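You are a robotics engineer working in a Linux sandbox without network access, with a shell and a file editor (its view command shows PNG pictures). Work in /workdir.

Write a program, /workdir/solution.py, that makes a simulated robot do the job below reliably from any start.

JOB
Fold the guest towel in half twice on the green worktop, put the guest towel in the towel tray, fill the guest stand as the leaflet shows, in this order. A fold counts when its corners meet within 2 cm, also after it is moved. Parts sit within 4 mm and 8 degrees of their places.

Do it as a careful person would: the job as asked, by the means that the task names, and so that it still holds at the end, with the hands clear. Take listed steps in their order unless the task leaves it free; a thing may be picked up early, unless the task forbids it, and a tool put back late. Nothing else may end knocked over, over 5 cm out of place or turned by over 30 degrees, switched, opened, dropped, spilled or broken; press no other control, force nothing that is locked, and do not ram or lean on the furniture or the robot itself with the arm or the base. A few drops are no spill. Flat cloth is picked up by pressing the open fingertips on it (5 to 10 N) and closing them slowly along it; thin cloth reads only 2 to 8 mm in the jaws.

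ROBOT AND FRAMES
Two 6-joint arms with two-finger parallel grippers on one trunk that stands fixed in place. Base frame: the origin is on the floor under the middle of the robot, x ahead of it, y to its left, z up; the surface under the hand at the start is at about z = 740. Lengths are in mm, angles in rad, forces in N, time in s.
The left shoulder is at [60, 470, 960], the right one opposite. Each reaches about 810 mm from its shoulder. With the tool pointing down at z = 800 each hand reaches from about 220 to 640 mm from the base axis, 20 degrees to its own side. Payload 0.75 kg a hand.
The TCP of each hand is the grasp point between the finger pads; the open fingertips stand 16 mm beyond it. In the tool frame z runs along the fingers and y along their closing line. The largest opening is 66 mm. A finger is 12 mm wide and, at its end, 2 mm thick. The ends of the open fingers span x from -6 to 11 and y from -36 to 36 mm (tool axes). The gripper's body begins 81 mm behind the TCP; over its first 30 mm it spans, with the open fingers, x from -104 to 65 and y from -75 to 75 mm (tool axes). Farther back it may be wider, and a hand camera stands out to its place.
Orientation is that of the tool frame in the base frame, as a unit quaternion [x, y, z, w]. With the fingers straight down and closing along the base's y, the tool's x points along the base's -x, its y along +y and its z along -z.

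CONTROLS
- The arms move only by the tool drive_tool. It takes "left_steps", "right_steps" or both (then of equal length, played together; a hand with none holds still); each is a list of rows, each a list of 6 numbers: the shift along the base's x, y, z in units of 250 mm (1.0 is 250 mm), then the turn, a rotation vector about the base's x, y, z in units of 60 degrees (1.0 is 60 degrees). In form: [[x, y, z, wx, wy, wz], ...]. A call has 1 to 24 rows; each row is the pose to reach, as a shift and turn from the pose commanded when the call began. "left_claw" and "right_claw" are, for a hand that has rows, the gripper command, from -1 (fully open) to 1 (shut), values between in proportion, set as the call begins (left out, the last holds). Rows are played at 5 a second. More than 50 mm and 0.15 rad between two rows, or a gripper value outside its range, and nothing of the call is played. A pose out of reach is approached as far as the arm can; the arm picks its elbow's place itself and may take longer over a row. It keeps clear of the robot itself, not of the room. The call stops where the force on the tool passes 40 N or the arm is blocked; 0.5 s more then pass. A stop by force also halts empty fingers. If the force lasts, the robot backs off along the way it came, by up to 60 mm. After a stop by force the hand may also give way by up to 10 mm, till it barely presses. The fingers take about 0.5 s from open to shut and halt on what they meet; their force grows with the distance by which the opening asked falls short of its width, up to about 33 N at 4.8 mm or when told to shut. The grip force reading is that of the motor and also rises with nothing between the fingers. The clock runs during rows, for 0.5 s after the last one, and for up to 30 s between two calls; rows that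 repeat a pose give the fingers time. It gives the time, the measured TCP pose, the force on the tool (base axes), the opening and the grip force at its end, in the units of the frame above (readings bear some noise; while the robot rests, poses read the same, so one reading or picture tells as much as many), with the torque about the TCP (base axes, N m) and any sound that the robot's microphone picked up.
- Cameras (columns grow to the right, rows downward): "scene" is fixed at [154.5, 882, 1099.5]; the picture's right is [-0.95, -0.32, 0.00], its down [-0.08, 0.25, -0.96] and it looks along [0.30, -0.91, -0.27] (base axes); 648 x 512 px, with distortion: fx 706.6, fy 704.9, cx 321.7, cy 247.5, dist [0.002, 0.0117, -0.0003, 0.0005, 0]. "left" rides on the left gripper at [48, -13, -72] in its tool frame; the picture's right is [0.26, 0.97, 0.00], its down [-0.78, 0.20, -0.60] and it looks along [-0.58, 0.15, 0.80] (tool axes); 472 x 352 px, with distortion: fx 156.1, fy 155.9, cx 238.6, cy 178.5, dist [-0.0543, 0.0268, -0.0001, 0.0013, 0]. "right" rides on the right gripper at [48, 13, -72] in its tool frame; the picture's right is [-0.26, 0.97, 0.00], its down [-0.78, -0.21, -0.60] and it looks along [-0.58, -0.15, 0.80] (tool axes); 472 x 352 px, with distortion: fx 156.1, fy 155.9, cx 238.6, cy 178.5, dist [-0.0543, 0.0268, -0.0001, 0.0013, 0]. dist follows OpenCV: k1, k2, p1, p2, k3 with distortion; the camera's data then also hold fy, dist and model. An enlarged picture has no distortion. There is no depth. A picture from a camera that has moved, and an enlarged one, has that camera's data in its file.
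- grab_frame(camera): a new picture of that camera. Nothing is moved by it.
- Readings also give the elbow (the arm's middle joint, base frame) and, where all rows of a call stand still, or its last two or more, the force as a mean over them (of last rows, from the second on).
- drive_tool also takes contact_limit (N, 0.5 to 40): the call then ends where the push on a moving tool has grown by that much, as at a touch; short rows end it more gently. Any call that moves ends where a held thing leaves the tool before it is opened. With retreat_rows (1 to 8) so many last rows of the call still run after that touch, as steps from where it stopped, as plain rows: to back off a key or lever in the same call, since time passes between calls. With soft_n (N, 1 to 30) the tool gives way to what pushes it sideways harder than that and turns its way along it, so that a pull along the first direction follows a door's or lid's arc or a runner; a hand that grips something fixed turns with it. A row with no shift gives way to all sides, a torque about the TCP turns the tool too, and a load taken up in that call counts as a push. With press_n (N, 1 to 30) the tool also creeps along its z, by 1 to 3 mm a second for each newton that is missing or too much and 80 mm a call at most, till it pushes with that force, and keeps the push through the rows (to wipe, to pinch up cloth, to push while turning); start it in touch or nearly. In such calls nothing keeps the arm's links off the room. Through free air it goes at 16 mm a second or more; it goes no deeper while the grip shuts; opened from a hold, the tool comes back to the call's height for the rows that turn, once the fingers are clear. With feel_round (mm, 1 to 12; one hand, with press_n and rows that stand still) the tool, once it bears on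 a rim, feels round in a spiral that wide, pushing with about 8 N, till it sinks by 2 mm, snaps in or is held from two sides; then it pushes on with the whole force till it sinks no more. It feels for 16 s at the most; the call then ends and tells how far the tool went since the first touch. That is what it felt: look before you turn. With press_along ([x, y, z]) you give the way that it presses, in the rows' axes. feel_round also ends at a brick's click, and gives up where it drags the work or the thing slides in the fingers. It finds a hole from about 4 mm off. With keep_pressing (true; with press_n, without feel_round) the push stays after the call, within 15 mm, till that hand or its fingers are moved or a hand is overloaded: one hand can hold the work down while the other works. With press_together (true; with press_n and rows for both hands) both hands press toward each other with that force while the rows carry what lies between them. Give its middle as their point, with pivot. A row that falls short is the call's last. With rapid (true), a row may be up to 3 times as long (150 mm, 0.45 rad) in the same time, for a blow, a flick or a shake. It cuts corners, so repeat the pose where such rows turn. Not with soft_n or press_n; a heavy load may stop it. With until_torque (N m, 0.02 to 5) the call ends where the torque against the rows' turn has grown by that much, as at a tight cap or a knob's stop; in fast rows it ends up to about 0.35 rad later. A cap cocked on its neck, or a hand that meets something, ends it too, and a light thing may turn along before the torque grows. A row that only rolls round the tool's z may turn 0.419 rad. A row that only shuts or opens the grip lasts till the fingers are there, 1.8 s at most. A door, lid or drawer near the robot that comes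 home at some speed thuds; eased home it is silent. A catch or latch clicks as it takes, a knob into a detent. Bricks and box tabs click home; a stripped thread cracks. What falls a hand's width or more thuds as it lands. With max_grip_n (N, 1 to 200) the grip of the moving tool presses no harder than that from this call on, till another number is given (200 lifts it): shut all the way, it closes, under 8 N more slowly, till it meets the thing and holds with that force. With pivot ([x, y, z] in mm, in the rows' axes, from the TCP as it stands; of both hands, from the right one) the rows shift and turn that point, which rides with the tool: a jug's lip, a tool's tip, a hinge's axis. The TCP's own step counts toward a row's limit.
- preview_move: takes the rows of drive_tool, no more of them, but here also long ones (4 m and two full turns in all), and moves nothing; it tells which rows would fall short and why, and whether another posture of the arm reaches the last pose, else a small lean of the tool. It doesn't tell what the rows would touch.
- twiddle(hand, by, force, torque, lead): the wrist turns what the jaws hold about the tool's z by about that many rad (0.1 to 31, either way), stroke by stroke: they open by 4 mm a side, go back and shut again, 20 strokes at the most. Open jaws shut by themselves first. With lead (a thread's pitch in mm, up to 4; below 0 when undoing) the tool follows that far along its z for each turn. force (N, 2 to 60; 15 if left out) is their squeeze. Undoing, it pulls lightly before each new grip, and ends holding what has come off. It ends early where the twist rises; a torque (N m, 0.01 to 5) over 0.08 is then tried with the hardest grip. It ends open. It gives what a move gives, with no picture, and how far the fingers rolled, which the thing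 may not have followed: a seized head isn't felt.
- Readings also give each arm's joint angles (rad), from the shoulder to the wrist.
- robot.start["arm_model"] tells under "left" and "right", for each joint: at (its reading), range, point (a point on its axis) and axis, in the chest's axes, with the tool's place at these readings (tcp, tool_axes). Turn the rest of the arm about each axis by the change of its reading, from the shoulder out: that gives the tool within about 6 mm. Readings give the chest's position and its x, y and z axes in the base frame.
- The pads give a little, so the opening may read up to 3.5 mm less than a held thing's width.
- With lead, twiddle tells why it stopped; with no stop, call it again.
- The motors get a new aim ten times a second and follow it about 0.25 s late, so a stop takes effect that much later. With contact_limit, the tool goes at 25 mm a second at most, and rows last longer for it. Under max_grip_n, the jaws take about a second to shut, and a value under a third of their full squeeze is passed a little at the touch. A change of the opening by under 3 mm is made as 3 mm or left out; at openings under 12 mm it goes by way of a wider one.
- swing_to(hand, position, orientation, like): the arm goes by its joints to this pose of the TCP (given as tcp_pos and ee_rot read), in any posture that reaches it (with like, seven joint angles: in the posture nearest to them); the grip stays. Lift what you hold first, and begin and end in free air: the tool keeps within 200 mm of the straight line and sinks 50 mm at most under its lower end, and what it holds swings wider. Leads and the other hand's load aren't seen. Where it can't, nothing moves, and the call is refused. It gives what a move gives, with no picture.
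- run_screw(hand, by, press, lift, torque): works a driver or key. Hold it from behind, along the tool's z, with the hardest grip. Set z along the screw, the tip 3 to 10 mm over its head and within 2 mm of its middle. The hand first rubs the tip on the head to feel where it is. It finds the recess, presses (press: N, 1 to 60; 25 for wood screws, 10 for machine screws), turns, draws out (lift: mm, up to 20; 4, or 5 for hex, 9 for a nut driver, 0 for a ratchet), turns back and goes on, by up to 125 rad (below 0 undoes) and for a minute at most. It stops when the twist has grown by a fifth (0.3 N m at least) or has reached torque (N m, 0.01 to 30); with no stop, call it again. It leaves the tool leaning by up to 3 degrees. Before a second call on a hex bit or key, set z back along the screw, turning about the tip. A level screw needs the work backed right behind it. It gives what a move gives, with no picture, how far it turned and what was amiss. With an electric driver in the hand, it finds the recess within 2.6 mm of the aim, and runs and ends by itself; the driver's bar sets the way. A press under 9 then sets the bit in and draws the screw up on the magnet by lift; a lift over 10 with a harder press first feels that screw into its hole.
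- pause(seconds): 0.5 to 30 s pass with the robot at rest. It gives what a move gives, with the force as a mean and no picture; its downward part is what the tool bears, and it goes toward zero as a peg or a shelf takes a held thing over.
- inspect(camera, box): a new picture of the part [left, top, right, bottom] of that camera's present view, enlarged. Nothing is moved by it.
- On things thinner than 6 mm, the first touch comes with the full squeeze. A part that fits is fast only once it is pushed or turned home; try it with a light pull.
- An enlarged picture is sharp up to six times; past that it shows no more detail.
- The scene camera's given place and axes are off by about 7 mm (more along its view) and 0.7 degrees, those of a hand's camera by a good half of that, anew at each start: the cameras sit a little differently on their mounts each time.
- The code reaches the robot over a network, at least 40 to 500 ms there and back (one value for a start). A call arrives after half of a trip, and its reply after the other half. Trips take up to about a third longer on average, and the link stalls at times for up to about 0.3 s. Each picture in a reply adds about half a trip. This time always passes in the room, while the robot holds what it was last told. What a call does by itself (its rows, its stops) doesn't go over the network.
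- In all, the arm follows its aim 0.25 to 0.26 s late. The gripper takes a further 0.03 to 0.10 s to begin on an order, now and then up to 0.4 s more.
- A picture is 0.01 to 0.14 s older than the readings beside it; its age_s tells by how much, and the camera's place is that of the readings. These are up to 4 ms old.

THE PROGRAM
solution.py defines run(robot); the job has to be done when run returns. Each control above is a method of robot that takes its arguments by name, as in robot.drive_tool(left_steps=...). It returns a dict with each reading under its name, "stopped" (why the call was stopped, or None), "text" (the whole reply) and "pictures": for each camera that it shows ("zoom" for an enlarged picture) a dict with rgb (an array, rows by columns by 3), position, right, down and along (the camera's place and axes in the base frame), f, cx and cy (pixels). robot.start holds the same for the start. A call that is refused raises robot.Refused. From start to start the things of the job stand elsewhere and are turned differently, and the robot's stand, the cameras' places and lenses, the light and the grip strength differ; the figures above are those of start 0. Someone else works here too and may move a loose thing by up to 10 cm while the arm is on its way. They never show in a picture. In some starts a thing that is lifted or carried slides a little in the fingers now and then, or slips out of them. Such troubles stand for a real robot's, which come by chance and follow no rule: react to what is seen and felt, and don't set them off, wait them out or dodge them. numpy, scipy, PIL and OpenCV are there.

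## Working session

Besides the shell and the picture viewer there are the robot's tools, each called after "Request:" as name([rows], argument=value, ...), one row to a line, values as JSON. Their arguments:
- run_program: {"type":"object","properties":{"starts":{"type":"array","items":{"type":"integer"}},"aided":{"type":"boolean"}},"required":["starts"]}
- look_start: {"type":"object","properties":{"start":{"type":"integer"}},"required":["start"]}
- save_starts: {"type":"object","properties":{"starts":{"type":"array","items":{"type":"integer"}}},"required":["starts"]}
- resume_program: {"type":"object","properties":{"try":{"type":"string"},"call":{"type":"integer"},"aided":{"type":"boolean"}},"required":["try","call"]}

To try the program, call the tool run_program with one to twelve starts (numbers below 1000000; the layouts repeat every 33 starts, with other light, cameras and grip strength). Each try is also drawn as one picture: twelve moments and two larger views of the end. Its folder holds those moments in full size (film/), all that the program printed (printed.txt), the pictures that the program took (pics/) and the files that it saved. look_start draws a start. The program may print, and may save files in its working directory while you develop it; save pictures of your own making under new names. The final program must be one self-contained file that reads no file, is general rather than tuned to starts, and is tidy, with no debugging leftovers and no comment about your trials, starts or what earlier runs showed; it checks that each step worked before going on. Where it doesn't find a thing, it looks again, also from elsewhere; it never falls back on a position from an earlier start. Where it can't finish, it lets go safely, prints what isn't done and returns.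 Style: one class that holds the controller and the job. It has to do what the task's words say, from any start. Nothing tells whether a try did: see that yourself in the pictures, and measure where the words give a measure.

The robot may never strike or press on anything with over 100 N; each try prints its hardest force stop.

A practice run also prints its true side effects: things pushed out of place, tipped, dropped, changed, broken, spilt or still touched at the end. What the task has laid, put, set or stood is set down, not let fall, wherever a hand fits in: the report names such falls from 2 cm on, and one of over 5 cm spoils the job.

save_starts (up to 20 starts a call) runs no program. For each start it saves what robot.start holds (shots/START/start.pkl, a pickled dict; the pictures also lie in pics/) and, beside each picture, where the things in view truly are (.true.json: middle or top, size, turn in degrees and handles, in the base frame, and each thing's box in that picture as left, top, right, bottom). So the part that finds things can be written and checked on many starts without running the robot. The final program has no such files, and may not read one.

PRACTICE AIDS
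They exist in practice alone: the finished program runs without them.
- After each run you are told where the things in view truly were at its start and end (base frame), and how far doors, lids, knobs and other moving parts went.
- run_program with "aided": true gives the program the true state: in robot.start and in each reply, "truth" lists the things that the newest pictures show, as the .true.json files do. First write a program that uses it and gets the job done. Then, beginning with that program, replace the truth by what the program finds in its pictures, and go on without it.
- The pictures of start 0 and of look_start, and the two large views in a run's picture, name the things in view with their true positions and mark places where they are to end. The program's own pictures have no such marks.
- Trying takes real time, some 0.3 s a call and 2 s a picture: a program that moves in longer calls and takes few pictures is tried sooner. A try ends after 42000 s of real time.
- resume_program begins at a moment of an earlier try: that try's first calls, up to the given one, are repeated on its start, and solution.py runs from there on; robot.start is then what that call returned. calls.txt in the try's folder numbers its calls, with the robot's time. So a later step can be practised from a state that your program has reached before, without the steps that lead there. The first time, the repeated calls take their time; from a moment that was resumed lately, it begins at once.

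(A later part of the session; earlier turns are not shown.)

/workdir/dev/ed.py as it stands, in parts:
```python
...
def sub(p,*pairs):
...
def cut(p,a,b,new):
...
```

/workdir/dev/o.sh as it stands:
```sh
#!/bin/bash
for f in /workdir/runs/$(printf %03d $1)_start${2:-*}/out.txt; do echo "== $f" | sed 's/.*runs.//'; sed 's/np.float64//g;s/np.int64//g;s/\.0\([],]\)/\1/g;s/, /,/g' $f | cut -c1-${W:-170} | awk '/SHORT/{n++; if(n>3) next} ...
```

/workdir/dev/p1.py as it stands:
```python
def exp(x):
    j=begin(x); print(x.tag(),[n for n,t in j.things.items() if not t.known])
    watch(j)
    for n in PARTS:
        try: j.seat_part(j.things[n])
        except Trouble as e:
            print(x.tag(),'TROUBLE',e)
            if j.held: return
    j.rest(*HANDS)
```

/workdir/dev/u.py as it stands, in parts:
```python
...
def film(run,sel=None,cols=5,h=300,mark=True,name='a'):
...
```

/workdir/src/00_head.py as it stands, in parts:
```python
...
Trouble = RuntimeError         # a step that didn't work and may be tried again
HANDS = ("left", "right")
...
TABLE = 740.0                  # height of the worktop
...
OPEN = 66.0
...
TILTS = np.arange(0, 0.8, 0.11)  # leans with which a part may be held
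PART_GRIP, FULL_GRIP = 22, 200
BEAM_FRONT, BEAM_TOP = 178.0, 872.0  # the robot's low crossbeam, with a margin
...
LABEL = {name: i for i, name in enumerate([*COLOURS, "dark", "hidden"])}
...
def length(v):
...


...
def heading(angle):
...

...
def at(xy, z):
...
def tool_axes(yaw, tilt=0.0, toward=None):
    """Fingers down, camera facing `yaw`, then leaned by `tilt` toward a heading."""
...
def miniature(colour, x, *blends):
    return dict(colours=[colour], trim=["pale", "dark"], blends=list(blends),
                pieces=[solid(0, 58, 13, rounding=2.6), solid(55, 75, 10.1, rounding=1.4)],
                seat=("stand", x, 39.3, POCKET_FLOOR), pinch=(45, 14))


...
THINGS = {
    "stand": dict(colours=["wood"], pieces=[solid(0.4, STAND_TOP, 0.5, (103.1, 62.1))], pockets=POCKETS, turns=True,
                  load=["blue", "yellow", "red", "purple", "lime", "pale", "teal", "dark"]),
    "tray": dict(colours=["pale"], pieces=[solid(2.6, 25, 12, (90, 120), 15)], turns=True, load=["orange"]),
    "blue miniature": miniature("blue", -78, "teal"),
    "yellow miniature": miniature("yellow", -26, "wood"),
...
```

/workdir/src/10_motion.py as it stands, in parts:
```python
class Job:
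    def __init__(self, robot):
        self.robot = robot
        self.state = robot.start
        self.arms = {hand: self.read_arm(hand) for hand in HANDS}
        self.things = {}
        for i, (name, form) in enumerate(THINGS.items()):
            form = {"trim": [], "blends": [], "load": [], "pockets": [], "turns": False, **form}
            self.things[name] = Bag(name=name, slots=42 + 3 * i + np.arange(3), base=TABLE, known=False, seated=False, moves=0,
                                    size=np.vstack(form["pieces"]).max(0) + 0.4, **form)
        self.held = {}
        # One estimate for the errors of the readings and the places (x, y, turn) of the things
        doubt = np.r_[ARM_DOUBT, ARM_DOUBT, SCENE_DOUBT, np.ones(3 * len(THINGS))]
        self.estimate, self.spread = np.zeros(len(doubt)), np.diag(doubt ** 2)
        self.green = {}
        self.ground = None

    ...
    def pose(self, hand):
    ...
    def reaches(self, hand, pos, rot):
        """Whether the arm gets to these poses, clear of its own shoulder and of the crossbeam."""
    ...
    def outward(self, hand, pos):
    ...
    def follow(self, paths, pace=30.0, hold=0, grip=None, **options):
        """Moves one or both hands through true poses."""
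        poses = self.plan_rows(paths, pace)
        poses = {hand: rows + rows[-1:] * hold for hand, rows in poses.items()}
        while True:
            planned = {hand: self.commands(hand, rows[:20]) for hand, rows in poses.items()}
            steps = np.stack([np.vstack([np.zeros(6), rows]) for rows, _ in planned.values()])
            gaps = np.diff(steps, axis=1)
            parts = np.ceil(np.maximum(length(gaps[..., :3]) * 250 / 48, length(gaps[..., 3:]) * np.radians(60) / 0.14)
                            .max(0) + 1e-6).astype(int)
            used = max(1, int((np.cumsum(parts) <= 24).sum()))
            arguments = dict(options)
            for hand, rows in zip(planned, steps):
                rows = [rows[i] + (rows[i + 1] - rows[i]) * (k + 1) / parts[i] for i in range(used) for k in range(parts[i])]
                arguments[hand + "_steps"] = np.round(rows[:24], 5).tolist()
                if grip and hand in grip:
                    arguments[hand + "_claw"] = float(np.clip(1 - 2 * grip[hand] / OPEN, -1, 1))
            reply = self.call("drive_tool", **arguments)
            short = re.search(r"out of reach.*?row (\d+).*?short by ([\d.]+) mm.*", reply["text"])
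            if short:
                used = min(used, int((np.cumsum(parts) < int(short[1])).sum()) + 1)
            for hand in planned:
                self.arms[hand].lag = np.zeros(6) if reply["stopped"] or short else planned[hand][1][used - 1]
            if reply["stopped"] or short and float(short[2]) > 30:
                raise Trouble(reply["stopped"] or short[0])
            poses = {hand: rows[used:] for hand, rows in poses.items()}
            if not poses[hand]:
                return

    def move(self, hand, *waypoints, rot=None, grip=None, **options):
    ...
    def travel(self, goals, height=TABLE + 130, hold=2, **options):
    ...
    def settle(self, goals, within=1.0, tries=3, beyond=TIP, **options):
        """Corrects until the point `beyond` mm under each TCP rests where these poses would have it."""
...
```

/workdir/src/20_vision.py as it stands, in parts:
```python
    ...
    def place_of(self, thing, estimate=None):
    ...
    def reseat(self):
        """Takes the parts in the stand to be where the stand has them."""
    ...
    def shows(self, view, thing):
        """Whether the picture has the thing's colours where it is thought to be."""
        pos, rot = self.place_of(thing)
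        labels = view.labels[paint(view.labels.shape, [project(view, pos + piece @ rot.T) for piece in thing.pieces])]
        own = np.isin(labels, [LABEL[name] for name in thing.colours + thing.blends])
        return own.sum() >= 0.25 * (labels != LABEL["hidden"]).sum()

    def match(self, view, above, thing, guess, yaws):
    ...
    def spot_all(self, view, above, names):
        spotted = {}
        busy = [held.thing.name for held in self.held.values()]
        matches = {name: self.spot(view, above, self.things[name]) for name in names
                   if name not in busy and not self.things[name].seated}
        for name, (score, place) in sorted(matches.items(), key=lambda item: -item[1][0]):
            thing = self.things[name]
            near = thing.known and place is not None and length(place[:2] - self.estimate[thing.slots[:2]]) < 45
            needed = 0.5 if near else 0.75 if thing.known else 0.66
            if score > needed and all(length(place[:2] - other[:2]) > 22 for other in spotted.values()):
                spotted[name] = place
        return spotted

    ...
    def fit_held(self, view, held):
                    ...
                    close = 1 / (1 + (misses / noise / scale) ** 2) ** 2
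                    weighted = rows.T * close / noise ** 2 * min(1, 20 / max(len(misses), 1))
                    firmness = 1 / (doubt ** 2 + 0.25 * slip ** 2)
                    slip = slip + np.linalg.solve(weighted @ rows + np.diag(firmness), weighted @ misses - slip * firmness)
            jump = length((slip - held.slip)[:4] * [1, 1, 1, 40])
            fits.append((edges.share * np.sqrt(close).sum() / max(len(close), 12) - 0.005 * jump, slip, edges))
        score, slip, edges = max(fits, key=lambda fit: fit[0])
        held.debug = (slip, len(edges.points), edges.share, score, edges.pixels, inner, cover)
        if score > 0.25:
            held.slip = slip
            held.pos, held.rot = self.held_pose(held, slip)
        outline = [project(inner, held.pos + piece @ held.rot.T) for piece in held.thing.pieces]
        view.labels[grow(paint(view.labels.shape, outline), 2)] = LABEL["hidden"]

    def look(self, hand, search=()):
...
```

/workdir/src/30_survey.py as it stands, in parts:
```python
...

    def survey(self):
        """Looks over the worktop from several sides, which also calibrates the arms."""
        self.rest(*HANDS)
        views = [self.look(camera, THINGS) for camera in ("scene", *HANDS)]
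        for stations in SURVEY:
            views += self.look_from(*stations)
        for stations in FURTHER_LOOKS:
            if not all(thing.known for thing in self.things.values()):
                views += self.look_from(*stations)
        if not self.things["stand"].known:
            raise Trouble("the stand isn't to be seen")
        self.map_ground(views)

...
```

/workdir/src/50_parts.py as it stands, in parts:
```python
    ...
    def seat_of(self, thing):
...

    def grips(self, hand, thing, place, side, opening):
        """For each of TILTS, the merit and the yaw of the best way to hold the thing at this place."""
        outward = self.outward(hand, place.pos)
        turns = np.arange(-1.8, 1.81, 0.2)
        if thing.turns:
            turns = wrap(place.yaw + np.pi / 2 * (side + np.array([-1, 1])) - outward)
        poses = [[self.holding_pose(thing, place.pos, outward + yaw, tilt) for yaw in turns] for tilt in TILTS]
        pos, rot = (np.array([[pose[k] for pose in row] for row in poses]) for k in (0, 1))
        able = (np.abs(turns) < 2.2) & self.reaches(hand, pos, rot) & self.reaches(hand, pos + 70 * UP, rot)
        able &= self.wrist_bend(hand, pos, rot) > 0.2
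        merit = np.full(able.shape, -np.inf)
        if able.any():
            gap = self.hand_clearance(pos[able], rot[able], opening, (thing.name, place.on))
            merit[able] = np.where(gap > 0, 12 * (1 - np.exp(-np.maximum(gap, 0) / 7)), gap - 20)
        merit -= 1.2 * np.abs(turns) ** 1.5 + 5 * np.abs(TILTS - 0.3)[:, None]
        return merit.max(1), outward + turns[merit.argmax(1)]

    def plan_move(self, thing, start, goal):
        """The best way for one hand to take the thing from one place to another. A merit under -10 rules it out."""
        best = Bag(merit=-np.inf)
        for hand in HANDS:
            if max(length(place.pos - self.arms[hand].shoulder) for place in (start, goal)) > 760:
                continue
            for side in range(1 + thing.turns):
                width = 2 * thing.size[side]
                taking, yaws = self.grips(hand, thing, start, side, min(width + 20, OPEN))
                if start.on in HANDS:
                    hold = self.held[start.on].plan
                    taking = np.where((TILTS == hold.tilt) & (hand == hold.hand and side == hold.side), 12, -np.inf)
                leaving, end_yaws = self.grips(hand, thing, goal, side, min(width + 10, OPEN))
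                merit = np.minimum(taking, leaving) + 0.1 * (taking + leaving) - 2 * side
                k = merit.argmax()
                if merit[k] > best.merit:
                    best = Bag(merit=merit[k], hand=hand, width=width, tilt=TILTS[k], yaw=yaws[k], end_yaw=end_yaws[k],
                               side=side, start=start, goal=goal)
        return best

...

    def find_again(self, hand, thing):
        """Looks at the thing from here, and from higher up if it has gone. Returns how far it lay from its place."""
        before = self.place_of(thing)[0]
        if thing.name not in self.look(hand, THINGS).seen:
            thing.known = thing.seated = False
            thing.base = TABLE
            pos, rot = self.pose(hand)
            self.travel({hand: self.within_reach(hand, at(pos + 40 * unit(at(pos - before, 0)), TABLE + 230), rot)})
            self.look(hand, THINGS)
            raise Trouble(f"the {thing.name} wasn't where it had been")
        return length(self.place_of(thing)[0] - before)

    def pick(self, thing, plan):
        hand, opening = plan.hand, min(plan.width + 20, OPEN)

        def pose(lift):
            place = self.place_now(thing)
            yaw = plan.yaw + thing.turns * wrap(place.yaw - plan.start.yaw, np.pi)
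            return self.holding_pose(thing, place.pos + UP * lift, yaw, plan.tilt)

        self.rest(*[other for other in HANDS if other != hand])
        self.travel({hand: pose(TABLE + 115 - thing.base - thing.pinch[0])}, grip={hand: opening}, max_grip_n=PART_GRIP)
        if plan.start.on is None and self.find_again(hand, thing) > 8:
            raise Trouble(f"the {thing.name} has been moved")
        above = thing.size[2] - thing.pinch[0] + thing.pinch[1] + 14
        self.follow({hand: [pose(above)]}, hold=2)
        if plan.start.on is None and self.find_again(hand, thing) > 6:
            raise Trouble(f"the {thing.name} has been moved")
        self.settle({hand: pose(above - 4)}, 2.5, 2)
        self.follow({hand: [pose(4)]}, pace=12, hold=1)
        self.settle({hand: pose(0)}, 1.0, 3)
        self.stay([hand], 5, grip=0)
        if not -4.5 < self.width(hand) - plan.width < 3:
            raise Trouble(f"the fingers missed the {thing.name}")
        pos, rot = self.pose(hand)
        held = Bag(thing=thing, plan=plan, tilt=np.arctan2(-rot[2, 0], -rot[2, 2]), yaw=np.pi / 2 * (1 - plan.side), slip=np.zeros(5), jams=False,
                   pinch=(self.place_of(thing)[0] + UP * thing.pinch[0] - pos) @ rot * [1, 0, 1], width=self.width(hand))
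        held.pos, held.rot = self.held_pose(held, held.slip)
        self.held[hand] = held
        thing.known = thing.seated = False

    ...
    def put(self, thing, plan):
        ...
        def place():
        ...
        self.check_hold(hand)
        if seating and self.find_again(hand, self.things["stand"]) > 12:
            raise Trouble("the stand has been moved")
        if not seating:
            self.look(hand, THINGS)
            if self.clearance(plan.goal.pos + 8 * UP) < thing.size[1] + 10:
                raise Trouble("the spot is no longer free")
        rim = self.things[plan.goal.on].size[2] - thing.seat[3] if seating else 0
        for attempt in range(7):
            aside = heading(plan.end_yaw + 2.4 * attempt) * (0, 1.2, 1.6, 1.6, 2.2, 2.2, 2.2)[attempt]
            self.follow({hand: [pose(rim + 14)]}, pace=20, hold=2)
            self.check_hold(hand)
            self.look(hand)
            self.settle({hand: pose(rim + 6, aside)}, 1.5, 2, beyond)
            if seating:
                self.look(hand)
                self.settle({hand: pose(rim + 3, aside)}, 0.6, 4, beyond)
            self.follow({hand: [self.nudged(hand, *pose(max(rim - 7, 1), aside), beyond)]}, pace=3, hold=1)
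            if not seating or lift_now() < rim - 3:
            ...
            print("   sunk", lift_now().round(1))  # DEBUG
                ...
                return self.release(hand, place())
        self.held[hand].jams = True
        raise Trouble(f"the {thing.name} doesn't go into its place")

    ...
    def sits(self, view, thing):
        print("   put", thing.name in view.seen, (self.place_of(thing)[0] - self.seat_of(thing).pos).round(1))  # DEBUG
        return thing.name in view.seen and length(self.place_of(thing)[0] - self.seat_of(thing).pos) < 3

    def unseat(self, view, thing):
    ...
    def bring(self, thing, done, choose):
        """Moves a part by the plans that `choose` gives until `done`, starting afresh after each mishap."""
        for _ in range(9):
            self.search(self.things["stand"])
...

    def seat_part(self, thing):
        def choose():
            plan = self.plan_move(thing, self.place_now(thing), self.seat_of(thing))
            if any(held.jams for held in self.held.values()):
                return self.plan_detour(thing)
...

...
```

```bash
cd /workdir/dev; python3 - <<'E'
from ed import *
sub('00_head.py',('blends=list(blends),','blends=list(blends), glossy=True,'))
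sub('10_motion.py',('"turns": False, **form','"turns": False, "glossy": False, **form'),
('''            if reply["stopped"] or short and float(short[2]) > 30:
                raise Trouble(reply["stopped"] or short[0])
            poses = {hand: rows[used:] for hand, rows in poses.items()}
''','''            poses = {hand: rows[used:] for hand, rows in poses.items()}
            if reply["stopped"] or short and float(short[2]) > (30 if poses[hand] else 15):
                raise Trouble(reply["stopped"] or "a pose is out of reach")
'''))
sub('20_vision.py',
('if score > 0.25:','if score > (0.58 if held.thing.glossy else 0.25):'),
('''            near = thing.known and place is not None and length(place[:2] - self.estimate[thing.slots[:2]]) < 45
''','''            near = place is not None and length(place[:2] - self.estimate[thing.slots[:2]]) < (130 if thing.load else 45)
'''),
('''        own = np.isin(labels, [LABEL[name] for name in thing.colours + thing.blends])
        return own.sum() >= 0.25 * (labels != LABEL["hidden"]).sum()
''','''        own, alike = (np.isin(labels, [LABEL[name] for name in names]).sum()
                      for names in (thing.colours, thing.colours + thing.trim + thing.blends + thing.load))
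        return min(own / 0.2, alike / 0.65) >= (labels != LABEL["hidden"]).sum() - 20
'''))
sub('30_survey.py',('''    def survey(self):''','''    def viewpoint(self, hand, point, height, yaw=None):
        """A pose from which the hand's camera has a point on the worktop well in view."""
        yaw = self.outward(hand, point) if yaw is None else yaw
        for tilt in np.arange(-0.3, 0.9, 0.04):
            pos = at(point, TABLE + height) - heading(yaw) * ((height + 70) * np.tan(tilt + 0.25) - 48)
            if (tilt > 0 or pos[0] < 270) and self.reaches(hand, pos, tool_axes(yaw, tilt)):
                break
        return pos, tool_axes(yaw, tilt)

    def survey(self):'''))
cut('50_parts.py','    def find_again','    def pick','''    def find_again(self, hand, thing):
        """Looks at the thing from here, and from higher up if it has gone. Returns how far it lay from its place."""
        before = self.place_of(thing)[0]
        view = self.look(hand, THINGS)
        if thing.name not in view.seen and not self.shows(view, thing):
            thing.known = False
            self.travel({hand: self.viewpoint(hand, before, 220)})
            self.look(hand, THINGS)
            raise Trouble(f"the {thing.name} wasn't where it had been")
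        return length(self.place_of(thing)[0] - before)

''')
sub('50_parts.py',
('''    def grips(self, hand, thing, place, side, opening):
        """For each of TILTS, the''','''    def grips(self, hand, thing, place, side, opening, tilts):
        """For each tilt, the'''),
('for tilt in TILTS]','for tilt in tilts]'),
('''        merit -= 1.2 * np.abs(turns) ** 1.5 + 5 * np.abs(TILTS - 0.3)[:, None]
''','''        end_on = (tilts < 0.2) * (thing.glossy and place.on is not None)
        merit -= 1.2 * np.abs(turns) ** 1.5 + (5 * np.abs(tilts - 0.35) + 12 * end_on)[:, None]
'''),
('''        best = Bag(merit=-np.inf)
        for hand in HANDS:
''','''        best, held = Bag(merit=-np.inf), self.held.get(start.on)
        tilts = np.array([held.tilt + held.slip[3]]) if held else TILTS
        for hand in [start.on] if held else HANDS:
'''),
('''for side in range(1 + thing.turns):''','''for side in [held.side] if held else range(1 + thing.turns):'''),
('''                taking, yaws = self.grips(hand, thing, start, side, min(width + 20, OPEN))
                if start.on in HANDS:
                    hold = self.held[start.on].plan
                    taking = np.where((TILTS == hold.tilt) & (hand == hold.hand and side == hold.side), 12, -np.inf)
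                leaving, end_yaws = self.grips(hand, thing, goal, side, min(width + 10, OPEN))
''','''                leaving, end_yaws = taking, yaws = self.grips(hand, thing, goal, side, min(width + 10, OPEN), tilts)
                if not held:
                    taking, yaws = self.grips(hand, thing, start, side, min(width + 20, OPEN), tilts)
'''),
('tilt=TILTS[k]','tilt=tilts[k]'),
('thing=thing, plan=plan, tilt','thing=thing, side=plan.side, tilt'),
('''            self.look(hand)
            self.settle({hand: pose(rim + 6''','''            self.look(hand)
            if abs(self.held[hand].tilt + self.held[hand].slip[3] - plan.tilt) > 0.1:
                raise Trouble(f"the {thing.name} has turned in the fingers")
            self.settle({hand: pose(rim + 6'''),
('''        for attempt in range(7):
            aside = heading(plan.end_yaw + 2.4 * attempt) * (0, 1.2, 1.6, 1.6, 2.2, 2.2, 2.2)[attempt]
''','''        while self.held[hand].misses < len(ASIDE):
            aside = heading(plan.end_yaw + 2.4 * self.held[hand].misses) * ASIDE[self.held[hand].misses]
'''),
('''        self.held[hand].jams = True
''','''            self.held[hand].misses += 1
'''),
('jams=False','misses=0'),('any(held.jams for','any(held.misses == len(ASIDE) for'),
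('''        print("   put", thing.name in view.seen, (self.place_of(thing)[0] - self.seat_of(thing).pos).round(1))  # DEBUG
        return thing.name in view.seen and length(self.place_of(thing)[0] - self.seat_of(thing).pos) < 3
''','''        seen_at = self.place_of(thing)[0]
        self.reseat()
        print("   put", thing.name in view.seen, (seen_at - self.place_of(thing)[0]).round(1))  # DEBUG
        there = thing.name in view.seen or thing.seat[0] == "stand" and self.shows(view, thing)
        return there and length(seen_at - self.place_of(thing)[0]) < 3.5
'''),
('for _ in range(9):','for _ in range(12):'))
sub('00_head.py',('PART_GRIP, FULL_GRIP','ASIDE = (0, 1.2, 1.6, 1.6, 2.2, 2.2, 2.2)  # how far from the aim a part is tried, one time after the other\nPART_GRIP, FULL_GRIP'))
E
./build.sh p1.py; cat > q.py <<'E'
from u import *
film('21_14',lambda q:q['i'] in (32,34,36,39,42,44,46,50,51,61,69,70,71),cols=4,h=270)
E
python3 q.py
```

```text
(no output)
```

View /workdir/view/a.png

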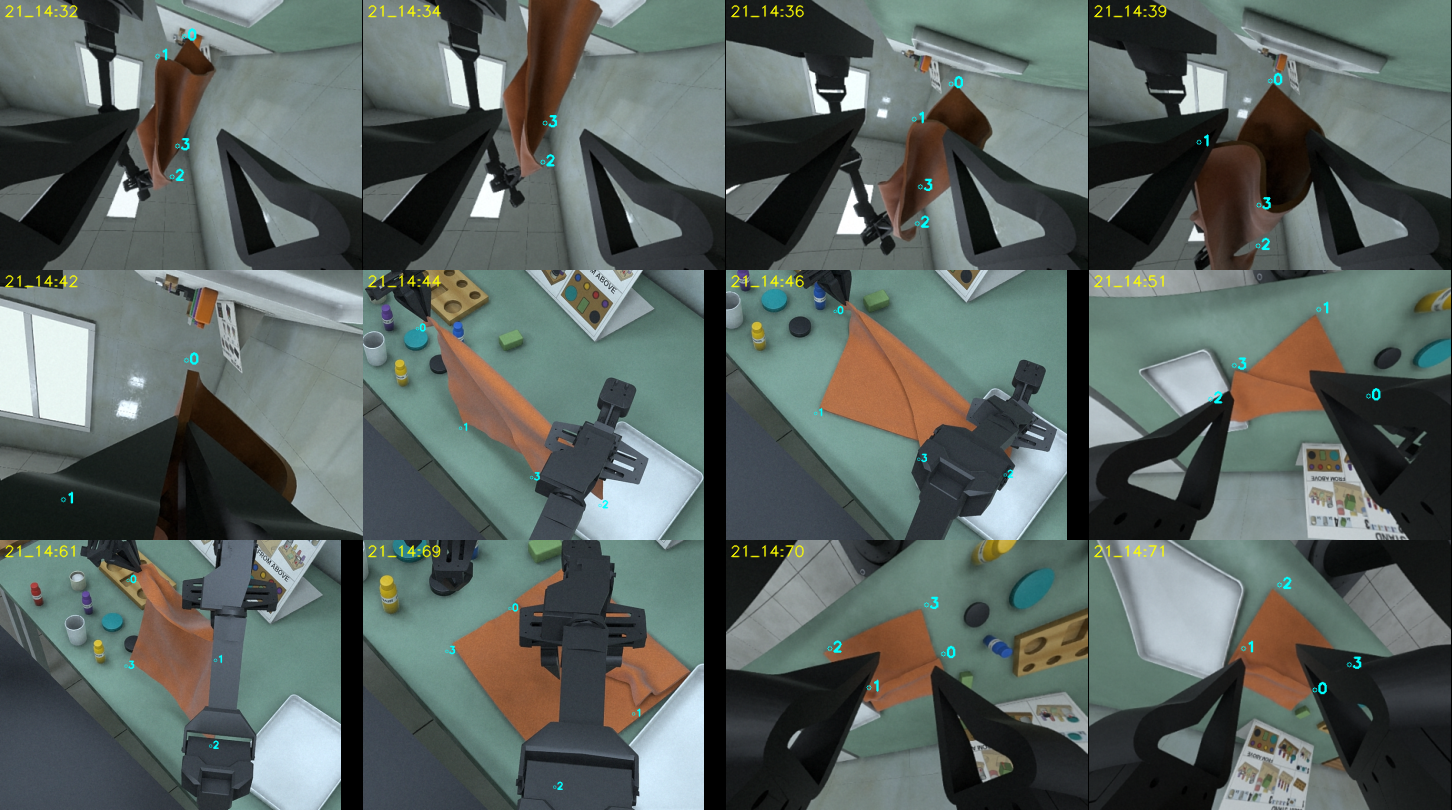

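```bash
cd /workdir/dev; for r in 14 15; do W=150 ./o.sh $r | grep "^0\|hang\|took\|crown z\|STOP\|pinch"; done; W=170 N=9 ./o.sh 25; W=170 N=9 ./o.sh 23
```

```text
014_start12/out.txt
[28 t36 r94] right pinch tilt 0.28 [ 4.8  0.8 11.4] [3.1 2.1 7.7] w 4.5 {2: [-22,-64,41]}
014_start14/out.txt
[28 t40 r110] right pinch tilt 0.00 [ 0.5 -0.3 14.2] [-3.1  2.3  8.7] w 4.1 {2: [-11,-36,55]}
014_start15/out.txt
[25 t39 r88] right pinch tilt 0.00 [ 2.9 -0.   6.8] [4.6 4.6 5.8] w 7.5 {2: [-2,-36,30]}
014_start17/out.txt
[26 t37 r92] right pinch tilt 0.00 [0.6 0.3 8.8] [1.2 2.8 8.1] w 4.2 {2: [-3,-51,52]}
014_start23/out.txt
[33 t46 r102] right pinch tilt 0.00 [2.4 2.1 7.4] [5.1 4.  5.9] w 7.5 {2: [5,-49,48]}
014_start4/out.txt
[27 t37 r97] right pinch tilt 0.00 [ 1.2 -0.1 12.2] [ 0.4  6.6 11.7] w 7.6 {2: [-26,-49,46]}
015_start12/out.txt
[26 t34 r86] right pinch tilt 0.44 [ 4.9  0.1 10.4] [ 5.8  4.7 10.3] w 2.8 {2: [0,-60,37]}
[31 t45 r127] hang [[16,-23,-454],[-30,30,-395],[-51,24,-12],[58,-26,-183]] w 2.8 22.7
[44 t58 r171] left took w 2.8 22.8 {0: [27,0,-12],1: [-19,4,-64]}
[53 t76 r240] crown z [832 746 768 745] [(1,(3.1)),(3,(4.5))]
[65 t94 r340] right pinch tilt 0.00 [0.6 3.6 1.6] [1.8 4.7 1.6] w 3.1 {1: [37,0,20]}
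  STOP 66 stopped in row 18 (right hand): the held thing left the tool; the commanded pose is now the measured one
015_start14/out.txt
[27 t38 r104] right pinch tilt 0.04 [ 1.6 -0.3 14. ] [ 0.9  5.3 12.9] w 2.5 {2: [2,-59,68]}
[32 t49 r148] hang [[10,-21,-441],[-26,43,-396],[71,-10,-45],[60,-31,-170]] w 2.5 33.0
[42 t61 r187] left took w 2.3 33.4 {0: [21,-2,21],1: [-18,-33,-23]}
[51 t79 r250] crown z [802 747 747 750] [(1,(2.6))]
[59 t94 r305] right pinch tilt 0.00 [1.2 3.  3.2] [2.1 5.  3.3] w 3.0 {1: [40,2,20]}
015_start15/out.txt
[26 t40 r108] right pinch tilt 0.00 [1.4 0.1 9.6] [1.2 5.2 8.7] w 0.0 {}
[33 t52 r158] right pinch tilt 0.00 [1.1 0.3 4.9] [2.2 1.9 2.2] w 2.2 {2: [-0,-37,32]}
[38 t64 r195] hang [[-28,71,-409],[98,-60,-286],[11,-13,11],[3,77,-208]] w 2.2 32.7
[48 t74 r232] left took w 2.3 33.0 {0: [24,1,-11]}
[58 t93 r323] crown z [825 746 743 746] [(1,(3.2)),(3,(8.2))]
[68 t107 r404] right pinch tilt 0.00 [1.7 2.6 3.3] [3.2 4.6 3.4] w 3.9 {1: [39,1,19]}
015_start23/out.txt
[33 t44 r120] right pinch tilt 0.00 [2.9 1.9 8.3] [3.7 3.8 6.8] w 2.2 {2: [6,-50,72]}
[38 t56 r167] hang [[13,-5,-449],[-31,62,-399],[68,-14,-48],[79,-24,-179]] w 2.2 21.4
[48 t74 r236] left took w 3.8 4.8 {0: [26,1,16],1: [-15,-2,-71]}
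[57 t91 r316] crown z [802 744 764 749] [(1,(2.4))]
[66 t104 r386] right pinch tilt 0.00 [1.5 1.9 2.5] [2.3 4.2 2.7] w 2.9 {1: [41,-1,17]}
015_start4/out.txt
[27 t37 r97] right pinch tilt 0.12 [ 2.8  0.2 11.8] [ 4.   7.5 11.4] w 4.2 {2: [-29,-56,40]}
[32 t48 r144] hang [[41,-6,-431],[-1,-2,-382],[29,80,-21],[53,-28,-173]] w 3.8 22.8
[42 t62 r191] left took w 0.0 9.0 {0: [22,-7,21],1: [-23,-40,-18]}
[51 t79 r245] crown z [743 748 745 806] [(None,(2.6)),(2,(3.1))]
025_start14/out.txt
[650. 470. 780.] [650. 470. 980.] every row is in reach
[665. 470. 780.] [665. 470. 980.] every row is in reach
[[-3.1  3.1]
 [-1.8  1.2]
 [ 0.   3.1]
 [-3.1  3.1]
 [-1.8  2.2]
 [-3.1  3.1]]
[44 t42 r47] end
023_start14/out.txt
    right [([322,-213],(4.1),[120,120],[118,-16,31])]
tray [ 469.6 -382.7  740. ] [1.  0.1 0. ]
grip [0.2 0.5 0.3] [2.  1.7 1.3] 11.3
[151 t254 r68] lift [[467,-101,997],[465,-157,954],[468,-148,975],[485,-130,984]] L [300. 229. 939.] 43.9 R [ 416. -105.  971.] 10.1
[153 t258 r87] over [[617,-412,1001],[541,-426,954],[546,-424,972],[578,-443,989]] L [300. 229. 939.] 43.9 R [ 583. -369.  979.] 9.9
[157 t265 r133] down [[410,-439,808],[362,-449,747],[360,-445,759],[367,-458,779]] L [300. 229. 939.] 43.9 R [ 391. -391.  782.] 9.7
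[160 t266 r145] open [[363,-440,783],[363,-460,748],[360,-454,758],[363,-460,766]] L [300. 229. 939.] 43.9 R [ 391. -390.  782.] 49.7
[163 t270 r156] done [[359,-445,769],[364,-463,748],[361,-459,755],[364,-464,765]] L [300. 229. 939.] 43.9 R [ 473. -381.  952.] 49.7
[163 t270 r156] end
```

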